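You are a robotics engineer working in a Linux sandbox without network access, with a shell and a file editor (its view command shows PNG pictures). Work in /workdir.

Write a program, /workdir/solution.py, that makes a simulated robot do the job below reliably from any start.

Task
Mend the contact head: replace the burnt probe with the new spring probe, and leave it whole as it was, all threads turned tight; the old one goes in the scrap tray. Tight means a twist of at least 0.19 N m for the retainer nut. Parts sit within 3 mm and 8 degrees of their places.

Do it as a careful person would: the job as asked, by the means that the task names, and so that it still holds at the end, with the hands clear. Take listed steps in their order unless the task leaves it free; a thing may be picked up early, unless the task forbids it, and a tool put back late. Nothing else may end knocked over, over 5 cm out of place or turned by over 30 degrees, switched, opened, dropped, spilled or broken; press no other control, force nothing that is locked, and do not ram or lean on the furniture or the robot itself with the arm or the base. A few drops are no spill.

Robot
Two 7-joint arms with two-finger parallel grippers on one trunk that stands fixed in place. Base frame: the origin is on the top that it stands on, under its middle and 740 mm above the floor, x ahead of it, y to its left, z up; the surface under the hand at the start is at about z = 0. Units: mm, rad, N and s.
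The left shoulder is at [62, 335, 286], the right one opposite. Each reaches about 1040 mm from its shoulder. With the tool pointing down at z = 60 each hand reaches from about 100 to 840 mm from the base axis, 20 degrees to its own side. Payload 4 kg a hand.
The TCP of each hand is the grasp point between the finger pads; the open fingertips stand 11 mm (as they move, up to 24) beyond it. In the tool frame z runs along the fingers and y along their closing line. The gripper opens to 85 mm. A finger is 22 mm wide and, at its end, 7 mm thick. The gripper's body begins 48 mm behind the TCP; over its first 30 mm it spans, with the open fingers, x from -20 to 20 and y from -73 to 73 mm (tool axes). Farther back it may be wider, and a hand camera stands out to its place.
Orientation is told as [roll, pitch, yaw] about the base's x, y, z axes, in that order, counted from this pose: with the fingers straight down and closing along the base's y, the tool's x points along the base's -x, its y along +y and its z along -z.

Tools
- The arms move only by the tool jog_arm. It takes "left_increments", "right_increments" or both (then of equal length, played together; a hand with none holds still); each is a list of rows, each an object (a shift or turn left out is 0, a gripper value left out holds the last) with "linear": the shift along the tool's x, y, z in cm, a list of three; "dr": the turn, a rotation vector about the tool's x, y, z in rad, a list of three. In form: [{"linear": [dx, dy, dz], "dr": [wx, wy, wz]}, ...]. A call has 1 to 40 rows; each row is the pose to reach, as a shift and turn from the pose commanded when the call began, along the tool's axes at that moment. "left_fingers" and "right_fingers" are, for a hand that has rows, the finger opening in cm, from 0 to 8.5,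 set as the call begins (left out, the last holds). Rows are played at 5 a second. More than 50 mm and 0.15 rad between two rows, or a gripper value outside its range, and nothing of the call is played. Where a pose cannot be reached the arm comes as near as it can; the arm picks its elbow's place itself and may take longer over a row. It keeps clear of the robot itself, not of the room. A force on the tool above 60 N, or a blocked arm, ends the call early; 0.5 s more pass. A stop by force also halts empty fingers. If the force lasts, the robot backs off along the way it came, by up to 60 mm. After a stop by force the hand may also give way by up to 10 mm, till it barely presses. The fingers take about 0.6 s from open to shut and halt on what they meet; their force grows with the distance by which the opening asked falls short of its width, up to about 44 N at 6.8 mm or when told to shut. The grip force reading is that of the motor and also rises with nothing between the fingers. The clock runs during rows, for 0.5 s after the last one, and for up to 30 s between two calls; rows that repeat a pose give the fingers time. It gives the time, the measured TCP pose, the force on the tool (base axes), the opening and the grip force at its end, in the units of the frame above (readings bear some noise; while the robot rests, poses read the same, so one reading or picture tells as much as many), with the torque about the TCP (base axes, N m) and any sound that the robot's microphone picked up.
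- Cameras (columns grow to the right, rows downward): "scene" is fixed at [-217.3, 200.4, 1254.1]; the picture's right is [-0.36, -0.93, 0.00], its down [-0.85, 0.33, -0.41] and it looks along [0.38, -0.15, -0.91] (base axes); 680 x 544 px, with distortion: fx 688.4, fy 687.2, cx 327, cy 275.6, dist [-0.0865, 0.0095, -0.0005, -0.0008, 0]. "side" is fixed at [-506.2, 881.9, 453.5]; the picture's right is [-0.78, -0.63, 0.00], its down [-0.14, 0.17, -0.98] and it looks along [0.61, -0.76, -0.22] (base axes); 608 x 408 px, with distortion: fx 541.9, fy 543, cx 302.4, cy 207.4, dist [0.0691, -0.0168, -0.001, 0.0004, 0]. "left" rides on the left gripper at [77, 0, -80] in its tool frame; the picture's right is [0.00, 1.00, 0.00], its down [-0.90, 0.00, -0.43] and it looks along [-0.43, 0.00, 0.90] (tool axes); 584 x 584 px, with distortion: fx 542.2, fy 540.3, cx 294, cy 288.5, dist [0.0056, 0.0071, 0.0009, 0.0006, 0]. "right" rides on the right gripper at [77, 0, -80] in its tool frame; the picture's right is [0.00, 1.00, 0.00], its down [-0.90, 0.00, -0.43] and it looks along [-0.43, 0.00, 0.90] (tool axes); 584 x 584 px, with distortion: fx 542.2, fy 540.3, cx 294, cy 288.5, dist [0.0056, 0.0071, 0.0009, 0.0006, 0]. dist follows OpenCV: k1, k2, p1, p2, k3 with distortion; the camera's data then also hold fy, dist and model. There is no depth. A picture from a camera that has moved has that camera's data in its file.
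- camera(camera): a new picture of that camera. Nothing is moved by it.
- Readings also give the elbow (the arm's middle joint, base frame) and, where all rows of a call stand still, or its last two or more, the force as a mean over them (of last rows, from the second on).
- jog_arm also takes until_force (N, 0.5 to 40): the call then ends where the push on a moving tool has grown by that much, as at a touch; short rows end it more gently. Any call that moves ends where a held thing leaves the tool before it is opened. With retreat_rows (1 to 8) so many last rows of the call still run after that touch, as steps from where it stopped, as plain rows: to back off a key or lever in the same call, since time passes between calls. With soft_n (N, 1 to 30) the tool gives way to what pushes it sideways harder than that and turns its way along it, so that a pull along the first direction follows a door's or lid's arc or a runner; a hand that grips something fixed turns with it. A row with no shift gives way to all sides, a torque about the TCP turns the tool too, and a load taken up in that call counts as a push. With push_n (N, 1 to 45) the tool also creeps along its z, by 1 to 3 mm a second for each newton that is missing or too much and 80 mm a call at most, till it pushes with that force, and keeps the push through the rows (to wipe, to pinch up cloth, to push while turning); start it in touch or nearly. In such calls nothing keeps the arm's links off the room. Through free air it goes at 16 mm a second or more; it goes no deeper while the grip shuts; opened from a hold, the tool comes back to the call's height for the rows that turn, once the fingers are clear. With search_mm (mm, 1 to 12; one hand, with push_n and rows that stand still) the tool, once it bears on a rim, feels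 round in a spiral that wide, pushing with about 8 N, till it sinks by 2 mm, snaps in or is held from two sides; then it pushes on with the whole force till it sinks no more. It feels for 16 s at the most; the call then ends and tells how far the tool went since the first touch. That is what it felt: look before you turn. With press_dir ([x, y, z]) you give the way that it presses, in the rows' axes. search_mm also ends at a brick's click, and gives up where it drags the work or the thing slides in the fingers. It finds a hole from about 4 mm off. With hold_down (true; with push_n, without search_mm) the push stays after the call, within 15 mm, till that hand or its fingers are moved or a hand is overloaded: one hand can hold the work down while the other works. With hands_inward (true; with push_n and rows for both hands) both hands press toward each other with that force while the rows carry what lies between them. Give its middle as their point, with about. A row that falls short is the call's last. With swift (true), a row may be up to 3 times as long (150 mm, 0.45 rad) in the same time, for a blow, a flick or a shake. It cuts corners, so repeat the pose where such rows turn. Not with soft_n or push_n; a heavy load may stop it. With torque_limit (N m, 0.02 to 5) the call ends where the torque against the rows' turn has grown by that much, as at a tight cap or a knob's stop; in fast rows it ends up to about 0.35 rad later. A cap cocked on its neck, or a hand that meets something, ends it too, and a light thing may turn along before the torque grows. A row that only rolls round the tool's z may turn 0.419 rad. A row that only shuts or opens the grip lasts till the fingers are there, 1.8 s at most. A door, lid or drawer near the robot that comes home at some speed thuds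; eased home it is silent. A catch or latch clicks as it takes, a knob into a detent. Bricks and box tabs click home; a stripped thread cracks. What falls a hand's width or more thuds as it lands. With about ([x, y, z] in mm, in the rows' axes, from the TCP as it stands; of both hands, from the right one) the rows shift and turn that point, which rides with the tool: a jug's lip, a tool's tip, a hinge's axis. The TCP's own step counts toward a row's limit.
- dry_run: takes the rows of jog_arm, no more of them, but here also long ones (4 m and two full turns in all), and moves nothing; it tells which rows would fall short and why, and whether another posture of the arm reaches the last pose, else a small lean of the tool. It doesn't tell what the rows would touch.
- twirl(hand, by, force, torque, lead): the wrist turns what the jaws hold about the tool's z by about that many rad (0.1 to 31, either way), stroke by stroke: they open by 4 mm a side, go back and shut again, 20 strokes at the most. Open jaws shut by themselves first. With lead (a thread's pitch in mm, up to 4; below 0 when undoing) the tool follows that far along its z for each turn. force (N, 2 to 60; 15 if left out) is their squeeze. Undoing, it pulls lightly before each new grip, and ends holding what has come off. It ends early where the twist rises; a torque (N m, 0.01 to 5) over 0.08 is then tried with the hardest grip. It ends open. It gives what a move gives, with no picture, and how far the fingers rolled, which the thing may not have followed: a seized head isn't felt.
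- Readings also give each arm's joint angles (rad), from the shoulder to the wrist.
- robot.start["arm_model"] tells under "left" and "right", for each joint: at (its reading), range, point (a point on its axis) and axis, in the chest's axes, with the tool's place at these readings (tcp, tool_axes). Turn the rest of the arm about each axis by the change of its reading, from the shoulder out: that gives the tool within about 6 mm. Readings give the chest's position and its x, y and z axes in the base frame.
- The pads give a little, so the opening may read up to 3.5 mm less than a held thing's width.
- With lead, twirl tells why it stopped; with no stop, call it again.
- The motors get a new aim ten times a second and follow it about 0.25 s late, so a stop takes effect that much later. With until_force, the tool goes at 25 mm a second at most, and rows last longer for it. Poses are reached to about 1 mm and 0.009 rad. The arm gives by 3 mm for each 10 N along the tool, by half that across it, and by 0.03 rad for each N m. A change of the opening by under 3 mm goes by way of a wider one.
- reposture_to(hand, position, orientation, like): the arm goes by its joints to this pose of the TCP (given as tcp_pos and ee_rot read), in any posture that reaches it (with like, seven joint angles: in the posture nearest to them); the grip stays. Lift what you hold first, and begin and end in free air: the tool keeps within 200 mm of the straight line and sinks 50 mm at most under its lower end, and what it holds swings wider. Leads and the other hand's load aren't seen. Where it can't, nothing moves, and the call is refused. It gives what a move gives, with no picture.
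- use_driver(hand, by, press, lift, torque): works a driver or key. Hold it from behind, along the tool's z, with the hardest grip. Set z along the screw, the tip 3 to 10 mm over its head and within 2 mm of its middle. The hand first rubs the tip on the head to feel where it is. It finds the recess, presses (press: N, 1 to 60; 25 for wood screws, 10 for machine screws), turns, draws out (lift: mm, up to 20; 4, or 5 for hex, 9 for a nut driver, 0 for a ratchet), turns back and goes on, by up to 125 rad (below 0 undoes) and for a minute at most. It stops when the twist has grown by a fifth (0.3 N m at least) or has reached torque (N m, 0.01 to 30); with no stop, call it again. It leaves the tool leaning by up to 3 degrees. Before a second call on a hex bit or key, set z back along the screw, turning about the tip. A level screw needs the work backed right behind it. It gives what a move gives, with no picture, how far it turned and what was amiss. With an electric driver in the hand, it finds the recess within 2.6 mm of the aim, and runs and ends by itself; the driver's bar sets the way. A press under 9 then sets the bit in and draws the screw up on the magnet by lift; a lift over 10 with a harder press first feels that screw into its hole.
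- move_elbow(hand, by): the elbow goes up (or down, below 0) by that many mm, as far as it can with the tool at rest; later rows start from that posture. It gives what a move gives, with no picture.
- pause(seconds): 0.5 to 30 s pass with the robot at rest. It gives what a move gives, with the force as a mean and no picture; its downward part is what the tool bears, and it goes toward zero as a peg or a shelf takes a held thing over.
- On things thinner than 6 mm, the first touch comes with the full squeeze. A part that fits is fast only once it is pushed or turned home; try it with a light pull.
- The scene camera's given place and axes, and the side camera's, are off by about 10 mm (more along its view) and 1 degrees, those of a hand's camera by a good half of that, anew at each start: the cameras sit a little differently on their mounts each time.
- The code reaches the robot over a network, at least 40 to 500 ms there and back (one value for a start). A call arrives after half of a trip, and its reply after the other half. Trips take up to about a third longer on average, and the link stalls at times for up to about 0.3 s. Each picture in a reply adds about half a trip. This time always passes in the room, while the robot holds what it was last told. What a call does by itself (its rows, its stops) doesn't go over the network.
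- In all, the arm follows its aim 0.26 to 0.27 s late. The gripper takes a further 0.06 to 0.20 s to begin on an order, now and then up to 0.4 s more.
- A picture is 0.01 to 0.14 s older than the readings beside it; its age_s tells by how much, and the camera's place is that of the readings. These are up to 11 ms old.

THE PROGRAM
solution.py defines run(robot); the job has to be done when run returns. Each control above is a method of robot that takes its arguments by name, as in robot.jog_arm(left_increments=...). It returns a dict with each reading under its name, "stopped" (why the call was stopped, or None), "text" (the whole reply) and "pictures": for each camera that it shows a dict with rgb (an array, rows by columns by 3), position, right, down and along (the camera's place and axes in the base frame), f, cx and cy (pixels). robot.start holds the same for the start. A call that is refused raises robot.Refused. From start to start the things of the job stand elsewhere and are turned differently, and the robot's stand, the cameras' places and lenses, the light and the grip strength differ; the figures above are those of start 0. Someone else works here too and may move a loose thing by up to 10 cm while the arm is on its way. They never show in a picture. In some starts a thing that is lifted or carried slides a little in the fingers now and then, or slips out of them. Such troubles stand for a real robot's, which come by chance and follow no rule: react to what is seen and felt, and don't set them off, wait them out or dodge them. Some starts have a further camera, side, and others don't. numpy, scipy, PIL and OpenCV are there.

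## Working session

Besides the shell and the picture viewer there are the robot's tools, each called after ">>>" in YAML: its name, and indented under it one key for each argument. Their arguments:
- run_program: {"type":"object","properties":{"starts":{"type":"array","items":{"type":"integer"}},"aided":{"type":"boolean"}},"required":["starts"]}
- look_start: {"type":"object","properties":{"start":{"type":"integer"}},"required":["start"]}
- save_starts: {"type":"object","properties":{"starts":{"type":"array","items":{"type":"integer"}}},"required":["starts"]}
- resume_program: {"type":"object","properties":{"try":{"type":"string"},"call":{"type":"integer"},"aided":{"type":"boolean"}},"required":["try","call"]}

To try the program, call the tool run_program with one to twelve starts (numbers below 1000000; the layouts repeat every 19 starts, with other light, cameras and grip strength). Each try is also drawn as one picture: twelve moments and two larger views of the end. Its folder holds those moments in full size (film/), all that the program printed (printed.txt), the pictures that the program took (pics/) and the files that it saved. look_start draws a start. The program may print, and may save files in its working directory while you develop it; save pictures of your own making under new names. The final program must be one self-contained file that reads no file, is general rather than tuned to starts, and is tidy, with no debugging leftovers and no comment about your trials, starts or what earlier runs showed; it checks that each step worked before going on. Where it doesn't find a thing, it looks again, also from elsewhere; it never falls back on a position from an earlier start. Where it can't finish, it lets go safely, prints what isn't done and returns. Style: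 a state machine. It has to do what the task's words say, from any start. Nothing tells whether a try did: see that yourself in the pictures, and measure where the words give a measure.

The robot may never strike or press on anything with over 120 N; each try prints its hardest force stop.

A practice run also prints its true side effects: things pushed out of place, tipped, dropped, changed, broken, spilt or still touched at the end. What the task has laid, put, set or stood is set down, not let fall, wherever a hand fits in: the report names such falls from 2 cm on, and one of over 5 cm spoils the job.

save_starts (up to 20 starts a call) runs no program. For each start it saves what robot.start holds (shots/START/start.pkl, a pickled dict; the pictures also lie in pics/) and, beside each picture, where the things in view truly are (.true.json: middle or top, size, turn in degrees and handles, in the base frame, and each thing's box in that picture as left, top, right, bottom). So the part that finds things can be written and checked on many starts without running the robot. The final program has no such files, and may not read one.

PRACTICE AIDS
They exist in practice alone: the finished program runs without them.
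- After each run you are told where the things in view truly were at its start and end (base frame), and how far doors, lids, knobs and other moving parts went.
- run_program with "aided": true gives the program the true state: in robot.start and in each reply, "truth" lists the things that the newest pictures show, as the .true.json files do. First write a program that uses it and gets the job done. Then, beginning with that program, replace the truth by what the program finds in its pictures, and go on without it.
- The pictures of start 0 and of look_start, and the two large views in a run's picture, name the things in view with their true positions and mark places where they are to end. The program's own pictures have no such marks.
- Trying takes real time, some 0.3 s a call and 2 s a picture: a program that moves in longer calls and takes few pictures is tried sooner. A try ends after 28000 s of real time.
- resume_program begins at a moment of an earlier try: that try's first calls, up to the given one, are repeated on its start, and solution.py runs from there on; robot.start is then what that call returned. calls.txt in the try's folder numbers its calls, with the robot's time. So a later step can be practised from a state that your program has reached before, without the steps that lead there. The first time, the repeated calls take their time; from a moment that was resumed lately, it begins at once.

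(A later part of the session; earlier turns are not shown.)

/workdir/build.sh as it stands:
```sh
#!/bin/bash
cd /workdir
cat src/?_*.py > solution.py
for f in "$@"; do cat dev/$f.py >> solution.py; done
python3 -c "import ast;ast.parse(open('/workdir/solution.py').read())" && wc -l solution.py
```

>>> run_program:
  starts: [109,110,111,112,113,114,115,116,117,118,119,120]
  aided: true

```text
start 109: the program ran to its end; ended at 1739 s after 555 calls; force stops 0; side effects: none; picture: runs/021_start109/film.png
truly, at the start (base frame, mm): spring probe middle [197.0, 127.0, 23.0], turned -30.0 degrees; spring probe middle [290.0, 78.0, 55.0], turned -90.0 degrees; probe retainer middle [290.0, 130.0, 67.0], turned -90.0 degrees; retainer nut middle [290.0, 130.0, 83.0], turned -90.0 degrees; probe guard middle [290.0, 130.0, 71.0], turned -90.0 degrees; burnt probe middle [290.0, 104.0, 55.0], turned -90.0 degrees; scrap tray top [310.0, -120.0, 4.0], turned -90.0 degrees; scrap tray middle [310.0, -120.0, 15.0], turned -90.0 degrees; leaflet middle [538.0, 230.0, 133.0], turned -76.0 degrees; spares block middle [290.0, 340.0, 8.0], turned -90.0 degrees
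truly, at the end (base frame, mm): spring probe middle [290.0, 182.0, 55.0], turned -90.0 degrees; spring probe middle [290.0, 156.0, 55.0], turned -90.0 degrees; spring probe middle [290.0, 104.0, 55.0], turned -85.0 degrees; spring probe middle [290.0, 78.0, 55.0], turned -90.0 degrees; probe retainer middle [291.0, 130.0, 67.0], turned -90.0 degrees; retainer nut middle [290.0, 130.0, 83.0], turned 138.0 degrees; probe guard middle [290.0, 130.0, 71.0], turned 90.0 degrees; burnt probe middle [310.0, -121.0, 27.0], turned -135.0 degrees; scrap tray top [310.0, -120.0, 4.0], turned -90.0 degrees; leaflet middle [538.0, 230.0, 133.0], turned -76.0 degrees; spares block middle [290.0, 340.0, 8.0], turned -90.0 degrees; scrap tray middle [310.0, -120.0, 15.0], turned -90.0 degrees
118 remove_guard dropped on purpose.
912 remove_retainer dropped on purpose.
1023 fit_new_probe the new probe is not where it should be.
end withdraw 1738.4 555 tumbles 6 nudges 0 cpu 222

start 110: the program ran to its end; ended at 1056 s after 372 calls; force stops 0; side effects: none; picture: runs/021_start110/film.png
truly, at the start (base frame, mm): spring probe middle [418.0, -10.0, 55.0], turned 0.0 degrees; spring probe middle [444.0, -10.0, 55.0], turned 0.0 degrees; spring probe middle [388.0, -148.0, 23.0], turned -3.0 degrees; spring probe middle [522.0, -10.0, 55.0], turned 0.0 degrees; probe retainer middle [470.0, -10.0, 67.0], turned 0.0 degrees; retainer nut middle [470.0, -10.0, 83.0], turned 0.0 degrees; probe guard middle [470.0, -10.0, 71.0], turned 0.0 degrees; burnt probe middle [496.0, -10.0, 55.0], turned 0.0 degrees; scrap tray top [720.0, 10.0, 4.0], turned 0.0 degrees; leaflet middle [401.0, 166.0, 133.0], turned -4.0 degrees; spares block middle [260.0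, -10.0, 8.0], turned 0.0 degrees; scrap tray middle [720.0, 10.0, 15.0], turned 0.0 degrees
truly, at the end (base frame, mm): spring probe middle [418.0, -10.0, 55.0], turned 0.0 degrees; spring probe middle [444.0, -10.0, 55.0], turned 0.0 degrees; spring probe middle [496.0, -10.0, 55.0], turned -35.0 degrees; spring probe middle [522.0, -10.0, 55.0], turned 0.0 degrees; probe retainer middle [470.0, -11.0, 67.0], turned 0.0 degrees; retainer nut middle [470.0, -10.0, 83.0], turned -86.0 degrees; probe guard middle [470.0, -10.0, 71.0], turned 0.0 degrees; burnt probe middle [672.0, 6.0, 27.0], turned 22.0 degrees; scrap tray top [720.0, 10.0, 4.0], turned 0.0 degrees; leaflet middle [401.0, 166.0, 133.0], turned -4.0 degrees; spares block middle [260.0, -10.0, 8.0], turned 0.0 degrees; scrap tray middle [720.0, 10.0, 15.0], turned 0.0 degrees
101 remove_guard row 17 (right hand): the held thing left the tool.
418 remove_retainer dropped on purpose.
575 scrap_burnt_probe dropped on purpose.
end withdraw 1055.7 372 tumbles 1 nudges 0 cpu 69

start 111: the program ran to its end; ended at 953 s after 312 calls; force stops 0; side effects: none; picture: runs/021_start111/film.png
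truly, at the start (base frame, mm): spring probe middle [240.0, 132.0, 55.0], turned -90.0 degrees; spring probe middle [240.0, 106.0, 55.0], turned -90.0 degrees; spring probe middle [367.0, 124.0, 23.0], turned 146.0 degrees; spring probe middle [240.0, 28.0, 55.0], turned -90.0 degrees; probe retainer middle [240.0, 80.0, 67.0], turned -90.0 degrees; retainer nut middle [240.0, 80.0, 83.0], turned -90.0 degrees; probe guard middle [240.0, 80.0, 71.0], turned -90.0 degrees; burnt probe middle [240.0, 54.0, 55.0], turned -90.0 degrees; scrap tray top [260.0, -170.0, 4.0], turned -90.0 degrees; leaflet middle [500.0, 2.0, 133.0], turned -92.0 degrees; spares block middle [240.0, 290.0, 8.0], turned -90.0 degrees; scrap tray middle [260.0, -170.0, 15.0], turned -90.0 degrees
truly, at the end (base frame, mm): spring probe middle [240.0, 132.0, 55.0], turned -90.0 degrees; spring probe middle [240.0, 106.0, 55.0], turned -90.0 degrees; spring probe middle [240.0, 54.0, 55.0], turned 172.0 degrees; spring probe middle [240.0, 28.0, 55.0], turned -90.0 degrees; probe retainer middle [240.0, 81.0, 67.0], turned -90.0 degrees; retainer nut middle [240.0, 80.0, 83.0], turned 64.0 degrees; probe guard middle [240.0, 80.0, 71.0], turned -90.0 degrees; burnt probe middle [258.0, -142.0, 27.0], turned -50.0 degrees; scrap tray top [260.0, -170.0, 4.0], turned -90.0 degrees; spares block middle [240.0, 290.0, 8.0], turned -90.0 degrees; leaflet middle [500.0, 2.0, 133.0], turned -92.0 degrees; scrap tray middle [260.0, -170.0, 15.0], turned -90.0 degrees
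424 scrap_burnt_probe dropped on purpose.
813 fit_guard dropped on purpose.
end withdraw 952.6 312 tumbles 0 nudges 0 cpu 71

start 112: the program ran to its end; ended at 1121 s after 382 calls; force stops 0; side effects: none; picture: runs/021_start112/film.png
truly, at the start (base frame, mm): spring probe middle [240.0, 132.0, 55.0], turned -90.0 degrees; spring probe middle [240.0, 106.0, 55.0], turned -90.0 degrees; spring probe middle [369.0, 85.0, 23.0], turned 87.0 degrees; spring probe middle [240.0, 28.0, 55.0], turned -90.0 degrees; probe retainer middle [240.0, 80.0, 67.0], turned -90.0 degrees; retainer nut middle [240.0, 80.0, 83.0], turned -90.0 degrees; probe guard middle [240.0, 80.0, 71.0], turned -90.0 degrees; burnt probe middle [240.0, 54.0, 55.0], turned -90.0 degrees; scrap tray top [260.0, -170.0, 4.0], turned -90.0 degrees; leaflet middle [536.0, 68.0, 133.0], turned -83.0 degrees; spares block middle [240.0, 290.0, 8.0], turned -90.0 degrees; scrap tray middle [260.0, -170.0, 15.0], turned -90.0 degrees
truly, at the end (base frame, mm): spring probe middle [240.0, 132.0, 55.0], turned -90.0 degrees; spring probe middle [240.0, 106.0, 55.0], turned -90.0 degrees; spring probe middle [240.0, 54.0, 55.0], turned 121.0 degrees; spring probe middle [240.0, 28.0, 55.0], turned -90.0 degrees; probe retainer middle [240.0, 80.0, 67.0], turned -90.0 degrees; retainer nut middle [240.0, 80.0, 83.0], turned 22.0 degrees; probe guard middle [240.0, 80.0, 71.0], turned -90.0 degrees; burnt probe middle [259.0, -170.0, 27.0], turned -45.0 degrees; scrap tray top [260.0, -170.0, 4.0], turned -90.0 degrees; spares block middle [240.0, 290.0, 8.0], turned -90.0 degrees; leaflet middle [536.0, 68.0, 133.0], turned -83.0 degrees; scrap tray middle [260.0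, -170.0, 15.0], turned -90.0 degrees
111 remove_guard dropped on purpose.
389 remove_nut dropped on purpose.
end withdraw 1120.4 382 tumbles 2 nudges 0 cpu 85

start 113: the program ran to its end; ended at 1022 s after 382 calls; force stops 0; side effects: none; picture: runs/021_start113/film.png
truly, at the start (base frame, mm): spring probe middle [418.0, -10.0, 55.0], turned 0.0 degrees; spring probe middle [444.0, -10.0, 55.0], turned 0.0 degrees; spring probe middle [410.0, -120.0, 23.0], turned 116.0 degrees; spring probe middle [522.0, -10.0, 55.0], turned 0.0 degrees; probe retainer middle [470.0, -10.0, 67.0], turned 0.0 degrees; retainer nut middle [470.0, -10.0, 83.0], turned 0.0 degrees; probe guard middle [470.0, -10.0, 71.0], turned 0.0 degrees; burnt probe middle [496.0, -10.0, 55.0], turned 0.0 degrees; scrap tray top [720.0, 10.0, 4.0], turned 0.0 degrees; leaflet middle [474.0, 211.0, 133.0], turned 11.0 degrees; spares block middle [260.0, -10.0, 8.0], turned 0.0 degrees
truly, at the end (base frame, mm): spring probe middle [418.0, -10.0, 55.0], turned 0.0 degrees; spring probe middle [444.0, -10.0, 55.0], turned 0.0 degrees; spring probe middle [496.0, -10.0, 55.0], turned 85.0 degrees; spring probe middle [522.0, -10.0, 55.0], turned 0.0 degrees; probe retainer middle [470.0, -11.0, 67.0], turned 0.0 degrees; retainer nut middle [470.0, -10.0, 83.0], turned 152.0 degrees; probe guard middle [470.0, -10.0, 71.0], turned 0.0 degrees; burnt probe middle [721.0, 10.0, 27.0], turned 30.0 degrees; scrap tray top [720.0, 10.0, 4.0], turned 0.0 degrees; leaflet middle [475.0, 212.0, 133.0], turned 11.0 degrees; scrap tray middle [720.0, 10.0, 15.0], turned 0.0 degrees; spares block middle [259.0, -13.0, 8.0], turned -3.0 degrees
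502 fit_retainer dropped on purpose.
675 fit_nut dropped on purpose.
end withdraw 1022.0 382 tumbles 1 nudges 0 cpu 70

start 114: the program ran to its end; ended at 1081 s after 370 calls; force stops 0; side effects: none; picture: runs/021_start114/film.png
truly, at the start (base frame, mm): spring probe middle [190.0, 82.0, 55.0], turned -90.0 degrees; spring probe middle [190.0, 56.0, 55.0], turned -90.0 degrees; spring probe middle [254.0, 194.0, 23.0], turned 139.0 degrees; spring probe middle [190.0, -22.0, 55.0], turned -90.0 degrees; probe retainer middle [190.0, 30.0, 67.0], turned -90.0 degrees; retainer nut middle [190.0, 30.0, 83.0], turned -90.0 degrees; probe guard middle [190.0, 30.0, 71.0], turned -90.0 degrees; burnt probe middle [190.0, 4.0, 55.0], turned -90.0 degrees; scrap tray top [210.0, -220.0, 4.0], turned -90.0 degrees; leaflet middle [479.0, 150.0, 133.0], turned -84.0 degrees; spares block middle [190.0, 240.0, 8.0], turned -90.0 degrees; scrap tray middle [210.0, -220.0, 15.0], turned -90.0 degrees
truly, at the end (base frame, mm): spring probe middle [190.0, 82.0, 55.0], turned -90.0 degrees; spring probe middle [190.0, 56.0, 55.0], turned -90.0 degrees; spring probe middle [190.0, 4.0, 55.0], turned 154.0 degrees; spring probe middle [190.0, -22.0, 55.0], turned -90.0 degrees; probe retainer middle [190.0, 30.0, 67.0], turned -90.0 degrees; retainer nut middle [190.0, 30.0, 83.0], turned 48.0 degrees; probe guard middle [190.0, 30.0, 71.0], turned -90.0 degrees; burnt probe middle [210.0, -219.0, 27.0], turned -135.0 degrees; scrap tray top [210.0, -220.0, 4.0], turned -90.0 degrees; spares block middle [190.0, 240.0, 8.0], turned -90.0 degrees; leaflet middle [479.0, 150.0, 133.0], turned -84.0 degrees; scrap tray middle [210.0, -220.0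, 15.0], turned -90.0 degrees
127 remove_guard dropped on purpose.
452 remove_retainer dropped on purpose.
end withdraw 1080.8 370 tumbles 1 nudges 0 cpu 58

start 115: the program ran to its end; ended at 1403 s after 463 calls; force stops 0; side effects: none; picture: runs/021_start115/film.png
truly, at the start (base frame, mm): spring probe middle [290.0, 182.0, 55.0], turned -90.0 degrees; spring probe middle [290.0, 156.0, 55.0], turned -90.0 degrees; spring probe middle [219.0, 190.0, 23.0], turned -150.0 degrees; spring probe middle [290.0, 78.0, 55.0], turned -90.0 degrees; probe retainer middle [290.0, 130.0, 67.0], turned -90.0 degrees; retainer nut middle [290.0, 130.0, 83.0], turned -90.0 degrees; probe guard middle [290.0, 130.0, 71.0], turned -90.0 degrees; burnt probe middle [290.0, 104.0, 55.0], turned -90.0 degrees; scrap tray top [310.0, -120.0, 4.0], turned -90.0 degrees; leaflet middle [503.0, 122.0, 133.0], turned -84.0 degrees; scrap tray middle [310.0, -120.0, 15.0], turned -90.0 degrees; spares block middle [290.0, 340.0, 8.0], turned -90.0 degrees
truly, at the end (base frame, mm): spring probe middle [290.0, 182.0, 55.0], turned -90.0 degrees; spring probe middle [290.0, 156.0, 55.0], turned -90.0 degrees; spring probe middle [290.0, 104.0, 55.0], turned -102.0 degrees; spring probe middle [290.0, 78.0, 55.0], turned -90.0 degrees; probe retainer middle [290.0, 130.0, 67.0], turned -90.0 degrees; retainer nut middle [290.0, 130.0, 83.0], turned 72.0 degrees; probe guard middle [290.0, 130.0, 71.0], turned -90.0 degrees; burnt probe middle [311.0, -121.0, 27.0], turned -135.0 degrees; scrap tray top [310.0, -120.0, 4.0], turned -90.0 degrees; leaflet middle [503.0, 122.0, 133.0], turned -84.0 degrees; spares block middle [290.0, 340.0, 8.0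], turned -90.0 degrees; scrap tray middle [310.0, -120.0, 15.0], turned -90.0 degrees
375 remove_nut dropped on purpose.
758 fit_new_probe dropped on purpose.
925 fit_new_probe the new probe has left the fingers.
end withdraw 1402.4 463 tumbles 3 nudges 0 cpu 126

start 116: the program ran to its end; ended at 1499 s after 486 calls; force stops 0; side effects: none; picture: runs/021_start116/film.png
truly, at the start (base frame, mm): spring probe middle [240.0, 32.0, 55.0], turned -90.0 degrees; spring probe middle [240.0, 6.0, 55.0], turned -90.0 degrees; spring probe middle [195.0, 231.0, 23.0], turned 65.0 degrees; spring probe middle [240.0, -72.0, 55.0], turned -90.0 degrees; probe retainer middle [240.0, -20.0, 67.0], turned -90.0 degrees; retainer nut middle [240.0, -20.0, 83.0], turned -90.0 degrees; probe guard middle [240.0, -20.0, 71.0], turned -90.0 degrees; burnt probe middle [240.0, -46.0, 55.0], turned -90.0 degrees; scrap tray top [260.0, -270.0, 4.0], turned -90.0 degrees; leaflet middle [468.0, -86.0, 133.0], turned -77.0 degrees; spares block middle [240.0, 190.0, 8.0], turned -90.0 degrees; scrap tray middle [260.0, -270.0, 15.0], turned -90.0 degrees
truly, at the end (base frame, mm): spring probe middle [240.0, 32.0, 55.0], turned -90.0 degrees; spring probe middle [240.0, 6.0, 55.0], turned -90.0 degrees; spring probe middle [241.0, -46.0, 55.0], turned -12.0 degrees; spring probe middle [240.0, -72.0, 55.0], turned -90.0 degrees; probe retainer middle [241.0, -20.0, 67.0], turned -90.0 degrees; retainer nut middle [240.0, -20.0, 83.0], turned 118.0 degrees; probe guard middle [240.0, -20.0, 71.0], turned -90.0 degrees; burnt probe middle [260.0, -270.0, 27.0], turned 121.0 degrees; leaflet middle [468.0, -86.0, 133.0], turned -77.0 degrees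; spares block middle [240.0, 190.0, 8.0], turned -90.0 degrees; scrap tray middle [260.0, -270.0, 15.0], turned -90.0 degrees
475 scrap_burnt_probe dropped on purpose.
995 fit_retainer dropped on purpose.
end withdraw 1498.5 486 tumbles 4 nudges 0 cpu 132

start 117: the program ran to its end; ended at 1199 s after 423 calls; force stops 0; side effects: none; picture: runs/021_start117/film.png
truly, at the start (base frame, mm): spring probe middle [518.0, -10.0, 55.0], turned 0.0 degrees; spring probe middle [544.0, -10.0, 55.0], turned 0.0 degrees; spring probe middle [512.0, -69.0, 23.0], turned -168.0 degrees; spring probe middle [622.0, -10.0, 55.0], turned 0.0 degrees; probe retainer middle [570.0, -10.0, 67.0], turned 0.0 degrees; retainer nut middle [570.0, -10.0, 83.0], turned 0.0 degrees; probe guard middle [570.0, -10.0, 71.0], turned 0.0 degrees; burnt probe middle [596.0, -10.0, 55.0], turned 0.0 degrees; scrap tray top [820.0, 10.0, 4.0], turned 0.0 degrees; leaflet middle [537.0, 199.0, 133.0], turned 1.0 degrees; spares block middle [360.0, -10.0, 8.0], turned 0.0 degrees
truly, at the end (base frame, mm): spring probe middle [518.0, -10.0, 55.0], turned 0.0 degrees; spring probe middle [544.0, -10.0, 55.0], turned 0.0 degrees; spring probe middle [596.0, -10.0, 55.0], turned 100.0 degrees; spring probe middle [622.0, -10.0, 55.0], turned 0.0 degrees; probe retainer middle [569.0, -11.0, 67.0], turned 0.0 degrees; retainer nut middle [570.0, -10.0, 83.0], turned -173.0 degrees; probe guard middle [570.0, -10.0, 71.0], turned 0.0 degrees; burnt probe middle [820.0, 7.0, 27.0], turned 105.0 degrees; scrap tray top [820.0, 10.0, 4.0], turned 0.0 degrees; leaflet middle [537.0, 199.0, 133.0], turned 1.0 degrees; spares block middle [360.0, -10.0, 8.0],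 turned 0.0 degrees; scrap tray middle [820.0, 10.0, 15.0], turned 0.0 degrees
341 remove_nut row 14 (right hand): the held thing left the tool.
457 scrap_burnt_probe dropped on purpose.
763 fit_new_probe dropped on purpose.
end withdraw 1199.2 423 tumbles 2 nudges 0 cpu 114

start 118: the program ran to its end; ended at 1087 s after 382 calls; force stops 0; side effects: none; picture: runs/021_start118/film.png
truly, at the start (base frame, mm): spring probe middle [518.0, -10.0, 55.0], turned 0.0 degrees; spring probe middle [544.0, -10.0, 55.0], turned 0.0 degrees; spring probe middle [442.0, -47.0, 23.0], turned -100.0 degrees; spring probe middle [622.0, -10.0, 55.0], turned 0.0 degrees; probe retainer middle [570.0, -10.0, 67.0], turned 0.0 degrees; retainer nut middle [570.0, -10.0, 83.0], turned 0.0 degrees; probe guard middle [570.0, -10.0, 71.0], turned 0.0 degrees; burnt probe middle [596.0, -10.0, 55.0], turned 0.0 degrees; scrap tray top [820.0, 10.0, 4.0], turned 0.0 degrees; leaflet middle [683.0, 230.0, 133.0], turned 6.0 degrees; spares block middle [360.0, -10.0, 8.0], turned 0.0 degrees
truly, at the end (base frame, mm): spring probe middle [518.0, -10.0, 55.0], turned 0.0 degrees; spring probe middle [544.0, -10.0, 55.0], turned 0.0 degrees; spring probe middle [596.0, -10.0, 55.0], turned -130.0 degrees; spring probe middle [622.0, -10.0, 55.0], turned 0.0 degrees; probe retainer middle [570.0, -10.0, 67.0], turned 0.0 degrees; retainer nut middle [570.0, -10.0, 83.0], turned -45.0 degrees; probe guard middle [570.0, -10.0, 71.0], turned 0.0 degrees; burnt probe middle [821.0, 8.0, 27.0], turned 15.0 degrees; scrap tray top [820.0, 10.0, 4.0], turned 0.0 degrees; spares block middle [360.0, -10.0, 8.0], turned 0.0 degrees; leaflet middle [683.0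, 230.0, 133.0], turned 6.0 degrees; scrap tray middle [820.0, 10.0, 15.0], turned 0.0 degrees
324 remove_nut dropped on purpose.
603 fit_retainer dropped on purpose.
755 fit_nut row 1 (right hand): the held thing left the tool.
end withdraw 1086.8 382 tumbles 1 nudges 1 cpu 102

start 119: the program ran to its end; ended at 1352 s after 483 calls; force stops 0; side effects: none; picture: runs/021_start119/film.png
truly, at the start (base frame, mm): spring probe middle [253.0, -197.0, 55.0], turned -45.0 degrees; spring probe middle [351.0, -198.0, 23.0], turned -26.0 degrees; spring probe middle [327.0, -270.0, 55.0], turned -45.0 degrees; probe retainer middle [290.0, -233.0, 67.0], turned -45.0 degrees; retainer nut middle [290.0, -233.0, 83.0], turned -45.0 degrees; probe guard middle [290.0, -233.0, 71.0], turned -45.0 degrees; burnt probe middle [308.0, -252.0, 55.0], turned -45.0 degrees; scrap tray top [481.0, -396.0, 4.0], turned -45.0 degrees; leaflet middle [504.0, -53.0, 133.0], turned -41.0 degrees; scrap tray middle [481.0, -396.0, 15.0], turned -45.0 degrees; spares block middle [141.0, -85.0, 8.0], turned -45.0 degrees
truly, at the end (base frame, mm): spring probe middle [253.0, -197.0, 55.0], turned -45.0 degrees; spring probe middle [272.0, -215.0, 55.0], turned -45.0 degrees; spring probe middle [309.0, -251.0, 55.0], turned -92.0 degrees; spring probe middle [327.0, -270.0, 55.0], turned -45.0 degrees; probe retainer middle [291.0, -233.0, 67.0], turned -45.0 degrees; retainer nut middle [290.0, -233.0, 83.0], turned 150.0 degrees; probe guard middle [290.0, -233.0, 71.0], turned 135.0 degrees; burnt probe middle [486.0, -400.0, 27.0], turned -15.0 degrees; scrap tray top [486.0, -400.0, 4.0], turned -45.0 degrees; spares block middle [141.0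, -85.0, 8.0], turned -45.0 degrees; leaflet middle [504.0, -53.0, 133.0], turned -41.0 degrees; scrap tray middle [486.0, -400.0, 15.0], turned -45.0 degrees
101 remove_guard dropped on purpose.
716 remove_retainer dropped on purpose.
end withdraw 1351.5 483 tumbles 5 nudges 1 cpu 153

start 120: the program ran to its end; ended at 1660 s after 667 calls; force stops 0; side effects: none; picture: runs/021_start120/film.png
truly, at the start (base frame, mm): spring probe middle [418.0, -10.0, 55.0], turned 0.0 degrees; spring probe middle [444.0, -10.0, 55.0], turned 0.0 degrees; spring probe middle [499.0, 47.0, 23.0], turned 144.0 degrees; spring probe middle [522.0, -10.0, 55.0], turned 0.0 degrees; probe retainer middle [470.0, -10.0, 67.0], turned 0.0 degrees; retainer nut middle [470.0, -10.0, 83.0], turned 0.0 degrees; probe guard middle [470.0, -10.0, 71.0], turned 0.0 degrees; burnt probe middle [496.0, -10.0, 55.0], turned 0.0 degrees; scrap tray top [720.0, 10.0, 4.0], turned 0.0 degrees; leaflet middle [596.0, 232.0, 133.0], turned 17.0 degrees; spares block middle [260.0, -10.0, 8.0], turned 0.0 degrees; scrap tray middle [720.0, 10.0, 15.0], turned 0.0 degrees
truly, at the end (base frame, mm): spring probe middle [418.0, -10.0, 55.0], turned 0.0 degrees; spring probe middle [444.0, -10.0, 55.0], turned 0.0 degrees; spring probe middle [496.0, -10.0, 55.0], turned 77.0 degrees; spring probe middle [522.0, -10.0, 55.0], turned 0.0 degrees; probe retainer middle [470.0, -10.0, 67.0], turned 0.0 degrees; retainer nut middle [470.0, -10.0, 83.0], turned 53.0 degrees; probe guard middle [470.0, -10.0, 71.0], turned 0.0 degrees; burnt probe middle [720.0, 11.0, 27.0], turned 30.0 degrees; scrap tray top [720.0, 10.0, 4.0], turned 0.0 degrees; leaflet middle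 [596.0, 232.0, 133.0], turned 17.0 degrees; scrap tray middle [720.0, 10.0, 15.0], turned 0.0 degrees; spares block middle [260.0, -10.0, 8.0], turned 0.0 degrees
381 remove_retainer dropped on purpose.
667 fit_nut dropped on purpose.
789 recover row 33 (right hand): the held thing left the tool.
1240 fit_guard the guard is not where it should be.
1331 fit_guard row 19 (right hand): the held thing left the tool.
end withdraw 1660.5 667 tumbles 6 nudges 0 cpu 235
```

```bash
cd /workdir; tail -60 /tmp/bash_jobs.1000/cedcf4a4dc8d/stdout; for d in runs/021_*; do echo $d $(grep -c "HIGH" $d/log.txt) $(grep "HIGH" $d/log.txt | grep -v None | tr -s ' ' | tr '\n' ';') "NOWAY" $(grep -c "NO WAY" $d/log.txt) "REFUSED" $(grep -c REFUSED $d/log.txt); done
```

```text
[418, 422, 425]
[-140.8   183.36   31.  ] [0. 0. 1.] 9783.034881642574 0.7569052869423661
[-114.81  175.83   73.  ] [-1.  0.  0.] 13641.198940646173 0.9971670128726885
[-141.95  175.21   20.  ] [0. 1. 0.] 12280.88821575433 0.7085482436536104
[-140.14  183.35   31.  ] [ 0.  0. -1.] 9922.421210901302 0.7543071053414382
[-115.15  175.72   73.  ] [-1.  0.  0.] 13644.900313423504 0.9979694029195524
[-115.05  175.09   73.  ]
guard 57 err [0.6 0.4 0. ] tilt 180/0 z 31 match 0.99 0.86 16.0s s| err [0.5 1.  0. ] tilt 0/0 z 31 match 1.00 0.88 17.0s see
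guard 58 err [0.2 1.  0. ] tilt 90/90 z 20 match 1.00 0.89 17.9s s| err [0. 1. 0.] tilt 90/90 z 20 match 1.00 0.89 18.2s seen
guard 59 err [0.4 0.6 0. ] tilt 90/90 z 20 match 0.96 0.72 16.6s s| err [-0.5  0.4  0. ] tilt 90/90 z 20 match 0.96 0.72 16.7
guard 60 err [-0.  -4.3  0. ] tilt 90/90 z 20 match 0.99 0.83 17.3| err [ 0.9 -4.3  0. ] tilt 90/90 z 20 match 0.99 0.83 17.7
guard 61 err [0.1 0.6 0. ] tilt 90/90 z 20 match 1.00 0.91 17.4s s| err [-0.1  0.2  0. ] tilt 90/90 z 20 match 1.00 0.91 17.9
guard 62 err [3.  0.3 0. ] tilt 90/90 z 20 match 1.00 0.77 17.4s s| err [2.7 0.7 0. ] tilt 90/90 z 20 match 1.00 0.77 17.4s s
guard 63 err [ -0.1  -7.1 -15. ] tilt 90/49 z 35 match 0.92 0.53 1| err [ 0.3 -2.9  2.7] tilt 48/49 z 35 match 0.99 0.56 16.8
guard 64 err [-3.  -0.1  0. ] tilt 90/90 z 20 match 0.99 0.75 17.1| err [-4.8  0.   0. ] tilt 90/90 z 20 match 0.98 0.75 17.2
guard 65 err [ -4.6  -0.5 -11. ] tilt 90/0 z 31 match 0.92 0.73 15| err [ -7.   1. -11.] tilt 90/0 z 31 match 0.92 0.73 15.9s
guard 66 err [-0.3 -2.1  5. ] tilt 2/0 z 72 match 0.35 0.17 15.1s | err [0.1 5.4 9.5] tilt 19/0 z 72 match 0.32 0.16 15.0s se
guard 67 err [ 0.5  0.4 -0. ] tilt 0/0 z 31 match 0.99 0.93 15.5s | err [ 0.   0.3 -0. ] tilt 0/0 z 31 match 0.99 0.93 15.5s 
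guard 68 err [-1.7 -0.1  5. ] tilt 5/2 z 74 match 0.36 0.18 15.2s | err [-7.8  0.3 10.8] tilt 31/2 z 74 match 0.33 0.16 14.9s
nut 57 err [-0.7 -0.  -1.2] tilt 1/0 z 90 match 0.53 0.27 13.0s se|rr [0.5 0.  1. ] tilt 0/0 z 90 match 0.52 0.26 9.4s seen
nut 58 err [ 0.4 -0.  -0.3] tilt 5/0 z 90 match 0.56 0.28 12.9s se|rr [-0.  -0.2  1. ] tilt 0/0 z 90 match 0.54 0.27 10.0s se
nut 59 err [-0.9  0.9 -0. ] tilt 90/90 z 12 match 0.75 0.65 13.1s |rr [-0.7  0.2 -0. ] tilt 90/90 z 12 match 0.82 0.71 12.3s 
nut 60 err [ 0.2 -0.1  0.6] tilt 67/67 z 11 match 0.85 0.52 9.1s s|rr [0.2 0.2 0.6] tilt 67/67 z 11 match 0.85 0.51 9.4s seen
nut 61 err [ 0.2  0.4 -0.5] tilt 180/180 z 12 match 0.80 0.71 12.5|rr [ 0.3  0.3 -0.5] tilt 180/180 z 12 match 0.80 0.71 12.3
nut 62 err [-0.3 -0.3  0. ] tilt 90/90 z 12 match 0.81 0.67 11.1s |rr [-0.2 -0.1  0. ] tilt 90/90 z 12 match 0.81 0.67 10.3s 
nut 63 err [0.2 0.6 0.6] tilt 67/67 z 11 match 0.90 0.70 13.0s see|rr [0.3 0.4 0.6] tilt 67/67 z 11 match 0.90 0.70 13.4s see
nut 64 err [-0.3 -0.  -0.5] tilt 0/0 z 12 match 0.82 0.78 10.6s se|rr [-0.3  0.1 -0.5] tilt 0/0 z 12 match 0.82 0.77 10.0s se
nut 65 err [ 0.4 -0.1 -0.8] tilt 6/0 z 90 match 0.68 0.34 12.8s se|rr [ 0.2 -0.2 -0.8] tilt 5/0 z 90 match 0.69 0.35 11.0s se
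nut 67 err [0.4 0.4 0. ] tilt 90/90 z 12 match 0.89 0.71 12.0s see|rr [0.4 0.4 0. ] tilt 90/90 z 12 match 0.89 0.72 11.3s see
retai 59 err [-0.5  0.1  0. ] tilt 0/180 z 5 match 0.99 0.97 8.2s | err [-0.6  0.4  0. ] tilt 0/180 z 5 match 0.98 0.96 9.2s 
retai 60 err [-0.3  0.1  0. ] tilt 0/180 z 5 match 0.99 0.97 8.5s | err [-0.  -0.3  0. ] tilt 0/180 z 5 match 0.98 0.96 9.1s 
retai 61 err [-0.  0. -0.] tilt 0/0 z 5 match 0.98 0.95 9.2s seen| err [-0.  -0.1 -0. ] tilt 0/0 z 5 match 0.97 0.95 9.2s se
retai 62 err [-0.4  0.3  0. ] tilt 0/0 z 5 match 0.98 0.95 9.5s se| err [-0.5  0.1  0. ] tilt 0/0 z 5 match 0.98 0.95 9.5s se
retai 63 err [-0.1 -0.4  0. ] tilt 0/0 z 5 match 0.99 0.97 8.5s se| err [-0.3 -0.4  0. ] tilt 0/0 z 5 match 0.99 0.97 8.4s se
retai 64 err [0.4 0.4 0. ] tilt 0/0 z 5 match 0.99 0.97 7.9s seen| err [0.4 0.7 0. ] tilt 0/0 z 5 match 0.99 0.97 8.9s seen
retai 67 err [ 0.8 -0.2 -0. ] tilt 0/0 z 67 match 0.97 0.93 8.3s s| err [ 0.6 -0.1 -0. ] tilt 0/0 z 67 match 0.97 0.93 8.7s s
burnt 59 err [ 0.3  0.1 -0. ] tilt 0/0 z 23 match 0.72 0.47 7.4s s| err [ 0.3 -0.1  0. ] tilt 0/0 z 23 match 0.71 0.47 7.6s s
burnt 60 err [-0.5  0.4  0. ] tilt 90/90 z 6 match 0.92 0.73 12.1s| err [-0.8  0.4  0. ] tilt 90/90 z 6 match 0.92 0.73 12.3s
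burnt 61 err [ 0.2 -0.7  0. ] tilt 90/90 z 6 match 0.77 0.52 11.9s| err [ 0.2 -0.7  0. ] tilt 90/90 z 6 match 0.77 0.52 11.9s
burnt 62 err [-1.   0.9 -5.3] tilt 73/0 z 69 match 0.37 0.19 9.8s | err [-1.3  1.2 -4.2] tilt 76/0 z 69 match 0.37 0.18 9.6s 
burnt 63 err [0.3 0.4 0. ] tilt 90/90 z 6 match 0.75 0.54 12.5s se| err [0.3 0.4 0. ] tilt 90/90 z 6 match 0.75 0.54 12.0s se
burnt 64 err [-0.5  0.1 -2.1] tilt 81/80 z 10 match 0.89 0.53 12.2| err [-0.1  0.3 -1.8] tilt 80/80 z 10 match 0.89 0.53 12.0
runs/021_start109 1 NOWAY 2 REFUSED 0
runs/021_start110 0 NOWAY 3 REFUSED 0
runs/021_start111 2 NOWAY 2 REFUSED 0
runs/021_start112 1 NOWAY 0 REFUSED 0
runs/021_start113 0 NOWAY 3 REFUSED 0
runs/021_start114 2 NOWAY 1 REFUSED 0
runs/021_start115 1 NOWAY 2 REFUSED 0
runs/021_start116 5 NOWAY 2 REFUSED 0
runs/021_start117 0 NOWAY 3 REFUSED 0
runs/021_start118 0 NOWAY 3 REFUSED 0
runs/021_start119 2 NOWAY 4 REFUSED 0
runs/021_start120 0 NOWAY 5 REFUSED 0
```

```bash
cd /workdir; for d in runs/021_start110 runs/021_start117; do awk '/STATE tighten_nut/,/STATE fit_guard/' $d/log.txt | cut -c1-330 | head -20; echo; done; grep -h "heard" runs/021_*/log.txt | sed 's/.*heard/heard/' | cut -c1-60 | sed 's/[0-9.]\+/N/g' | sort | uniq -c | sort -rn | head
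```

```text
 777.0 STATE tighten_nut (share 1.00)
 838.9    #312 twirl {'hand': 'right', 'by': 31, 'force': 15, 'lead': 1.25, 'torque': 0.3} [470.1, -10.0, 109.2] [-2.8   0.01]  w 35.2 F [0.1, -0.4, -0.6] Mz 0.01 q [ 0.79  0.74  1.06 -2.99] ['fingers rolled: 15.882', 'strokes: 6']
 909.5    #313 twirl {'hand': 'right', 'by': 31, 'force': 15, 'lead': 1.25, 'torque': 0.3} [470.2, -10.2, 106.9] [-2.8   0.01]  w 35.2 F [0.9, -0.8, 1.0] Mz -0.03 q [ 0.79  0.73  1.05 -2.98] ['fingers rolled: 15.708', 'strokes: 6']
 944.8    #314 twirl {'hand': 'right', 'by': 31, 'force': 15, 'lead': 1.25, 'torque': 0.3} [470.6, -10.3, 106.8] [-0.32 -0.02]  w 35.2 F [-1.2, 0.9, -0.3] Mz -0.03 q [ 0.7   0.09  0.94 -0.91] ['fingers rolled: 3.351', 'strokes: 4', 'stopped: the twist at the wrist rose to the torque asked for']
 945.9    #315 jog_arm {'n': 1, 'fingers': 0.0} [470.6, -10.3, 106.8] [-0.32 -0.02]  w 23.3 F [1.0, -0.2, 0.8] Mz -0.06 q [ 0.7   0.09  0.94 -0.91] 
 948.3    #317 jog_arm {'n': 30, 'torque_limit': 0.25} [470.7, -10.3, 106.8] [-0.34 -0.02]  w 23.3 F [0.2, -0.2, 1.8] Mz 0.01 q [ 0.71  0.09  0.94 -0.92] ['stopped in row 3 (right hand): the torque grew by the amount asked; the commanded pose is now the measured one']
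 949.9    #318 jog_arm {'n': 1, 'fingers': 3.4} [470.7, -10.3, 106.7] [-0.33 -0.02]  w 34.1 F [0.0, 0.1, 0.2] Mz 0.02 q [ 0.71  0.09  0.94 -0.92] 
 953.2    #320 jog_arm {'n': 7} [471.9, -9.0, 176.7] [-0.33 -0.02]  w 34.1 F [-0.8, 0.7, -0.3] Mz -0.01 q [ 0.62  0.1   1.12 -0.93] 
 955.0    #321 jog_arm {'n': 5, 'fingers': 0.0} [468.9, -10.5, 189.4] [ 0.01 -0.  ]  w 0.0 F [-0.7, 0.1, -1.0] Mz 0.02 q [ 0.59  0.02  1.13 -0.64] 
 958.5    #322 jog_arm {'n': 14, 'until_force': 4} [469.9, -10.2, 130.8] [ 0.01 -0.  ]  w 0.0 F [-0.2, -0.5, -0.3] Mz -0.01 q [ 0.67  0.02  0.98 -0.64] 
 961.4    #323 jog_arm {'n': 18, 'until_force': 3} [469.9, -10.2, 118.9] [ 0.01 -0.  ]  w 0.0 F [-0.2, 0.7, 0.4] Mz 0.01 q [ 0.68  0.02  0.95 -0.64] ['stopped in row 11 (right hand): the force on the tool changed by as much as was asked; the commanded pose now lies on th']
 964.7    #325 jog_arm {'n': 7} [471.2, -13.4, 190.4] [ 0.01 -0.  ]  w 0.0 F [-0.3, 0.3, -0.4] Mz 0.01 q [ 0.59  0.02  1.13 -0.64] 
 964.7   feel_top 94.7
 964.7 STATE fit_guard (share 1.00)

 928.8 STATE tighten_nut (share 1.00)
 990.4    #372 twirl {'hand': 'right', 'by': 31, 'force': 15, 'lead': 1.25, 'torque': 0.3} [569.6, -10.7, 109.0] [-2.63 -0.01]  w 35.1 F [0.5, 0.2, -0.6] Mz -0.01 q [ 0.92  0.65  1.18 -2.83] ['fingers rolled: 15.708', 'strokes: 6']
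1061.2    #373 twirl {'hand': 'right', 'by': 31, 'force': 15, 'lead': 1.25, 'torque': 0.3} [570.4, -9.8, 106.5] [-2.63 -0.01]  w 35.1 F [0.1, 1.0, -0.2] Mz 0.01 q [ 0.93  0.65  1.18 -2.85] ['fingers rolled: 15.708', 'strokes: 6']
1098.2    #374 twirl {'hand': 'right', 'by': 31, 'force': 15, 'lead': 1.25, 'torque': 0.3} [569.4, -10.4, 105.0] [0.53 0.01]  w 35.1 F [-0.1, 0.2, -0.7] Mz -0.03 q [ 0.87 -0.11  1.08 -0.1 ] ['fingers rolled: 4.049', 'strokes: 4', 'stopped: the twist at the wrist rose to the torque asked for']
1099.5    #375 jog_arm {'n': 1, 'fingers': 0.0} [569.4, -10.4, 105.1] [0.53 0.01]  w 23.2 F [0.5, 0.1, -0.3] Mz 0.01 q [ 0.87 -0.11  1.08 -0.1 ] 
1101.9    #377 jog_arm {'n': 30, 'torque_limit': 0.25} [569.4, -10.5, 105.1] [0.52 0.01]  w 23.2 F [-0.1, 0.3, 0.2] Mz -0.05 q [ 0.87 -0.11  1.08 -0.11] ['stopped in row 3 (right hand): the torque grew by the amount asked; the commanded pose is now the measured one']
1103.4    #378 jog_arm {'n': 1, 'fingers': 3.4} [569.4, -10.5, 105.1] [0.52 0.01]  w 34.0 F [-0.4, 0.1, -0.1] Mz 0.01 q [ 0.87 -0.11  1.08 -0.11] 
1106.7    #380 jog_arm {'n': 7} [568.7, -10.4, 176.0] [0.52 0.01]  w 34.0 F [0.2, 0.1, 0.1] Mz -0.05 q [ 0.79 -0.12  1.24 -0.1 ] 
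1108.9    #381 jog_arm {'n': 7, 'fingers': 0.0} [569.9, -10.1, 190.5] [0.   0.01]  w 0.2 F [0.1, 0.6, -0.6] Mz -0.01 q [ 0.79  0.    1.3  -0.56] 
1112.4    #382 jog_arm {'n': 14, 'until_force': 4} [569.8, -9.6, 131.8] [0.   0.01]  w 0.2 F [0.1, 0.6, 0.2] Mz 0.02 q [ 0.84  0.    1.16 -0.56] 
1115.3    #383 jog_arm {'n': 18, 'until_force': 3} [570.3, -9.6, 118.9] [0.   0.01]  w 0.2 F [-1.4, 0.0, 1.4] Mz -0.01 q [ 0.85  0.    1.13 -0.56] ['stopped in row 11 (right hand): the force on the tool changed by as much as was asked; the commanded pose now lies on th']
1118.6    #385 jog_arm {'n': 7} [569.6, -10.8, 188.0] [0.   0.01]  w 0.2 F [0.1, 0.0, 0.0] Mz -0.01 q [ 0.79  0.    1.29 -0.56] 
1118.6   feel_top 94.7
1118.6 STATE fit_guard (share 1.00)

     12 heard: pop']
      6 heard: snap', 'stopped in row N (right hand): the force on 
      5 heard: snap', 'stopped in row N (right hand): it sank and be
      2 heard: thud']
      2 heard: snap', 'stopped in row N (right hand): the force on t
      1 heard: thud', 'stopped in row N (right hand): the held thin
      1 heard: pop', 'stopped in row N (right hand): the held thing
```

View /workdir/runs/021_start120/film.png

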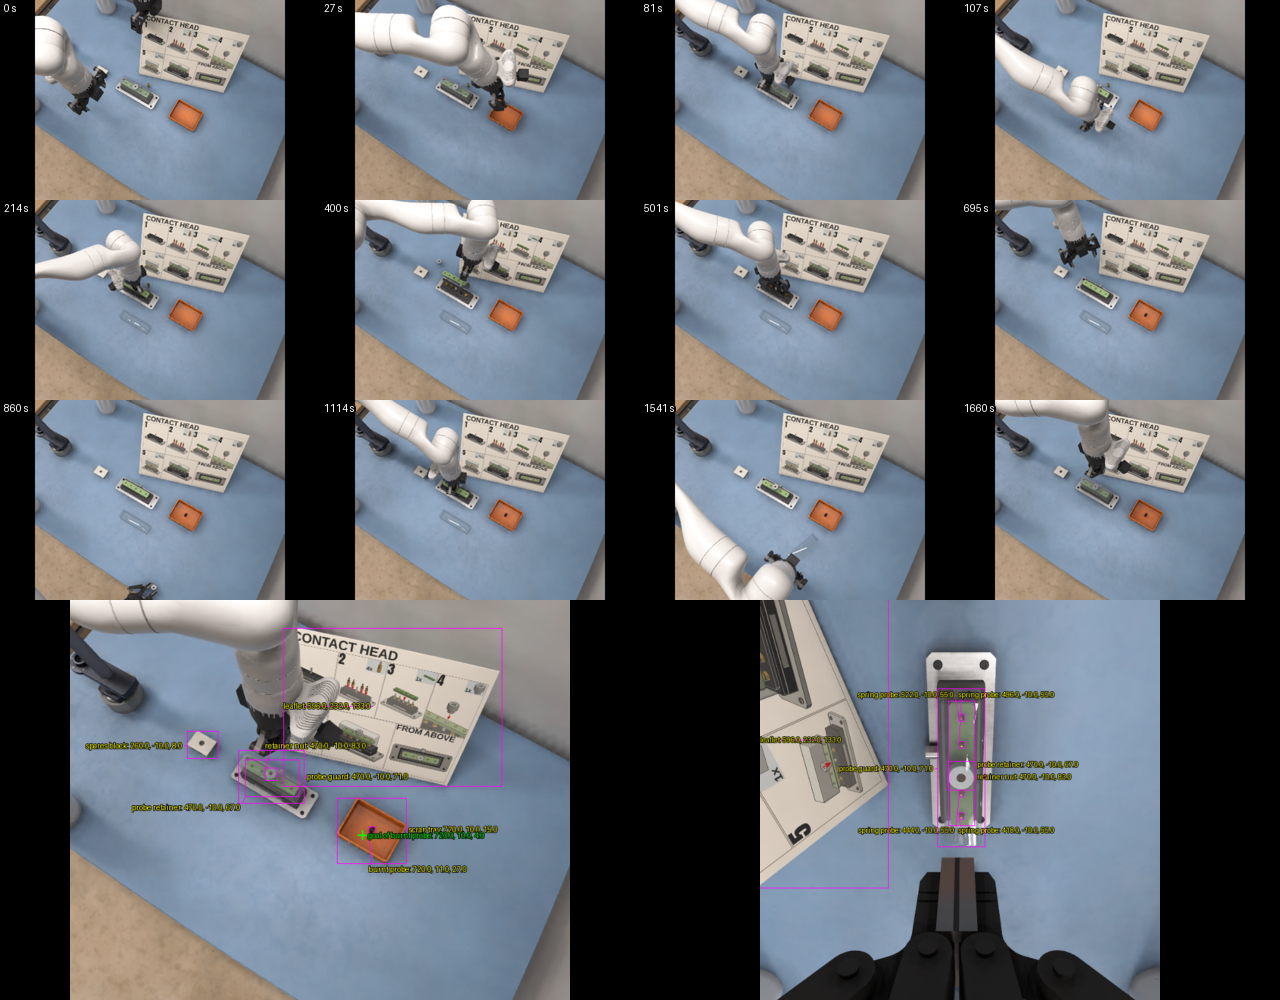

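```bash
cd /workdir; ./build.sh; rm -rf /tmp/src_022; cp -r src /tmp/src_022; grep -n "truth\|open(\|pickle" solution.py | head
```

```text
2121 solution.py
```

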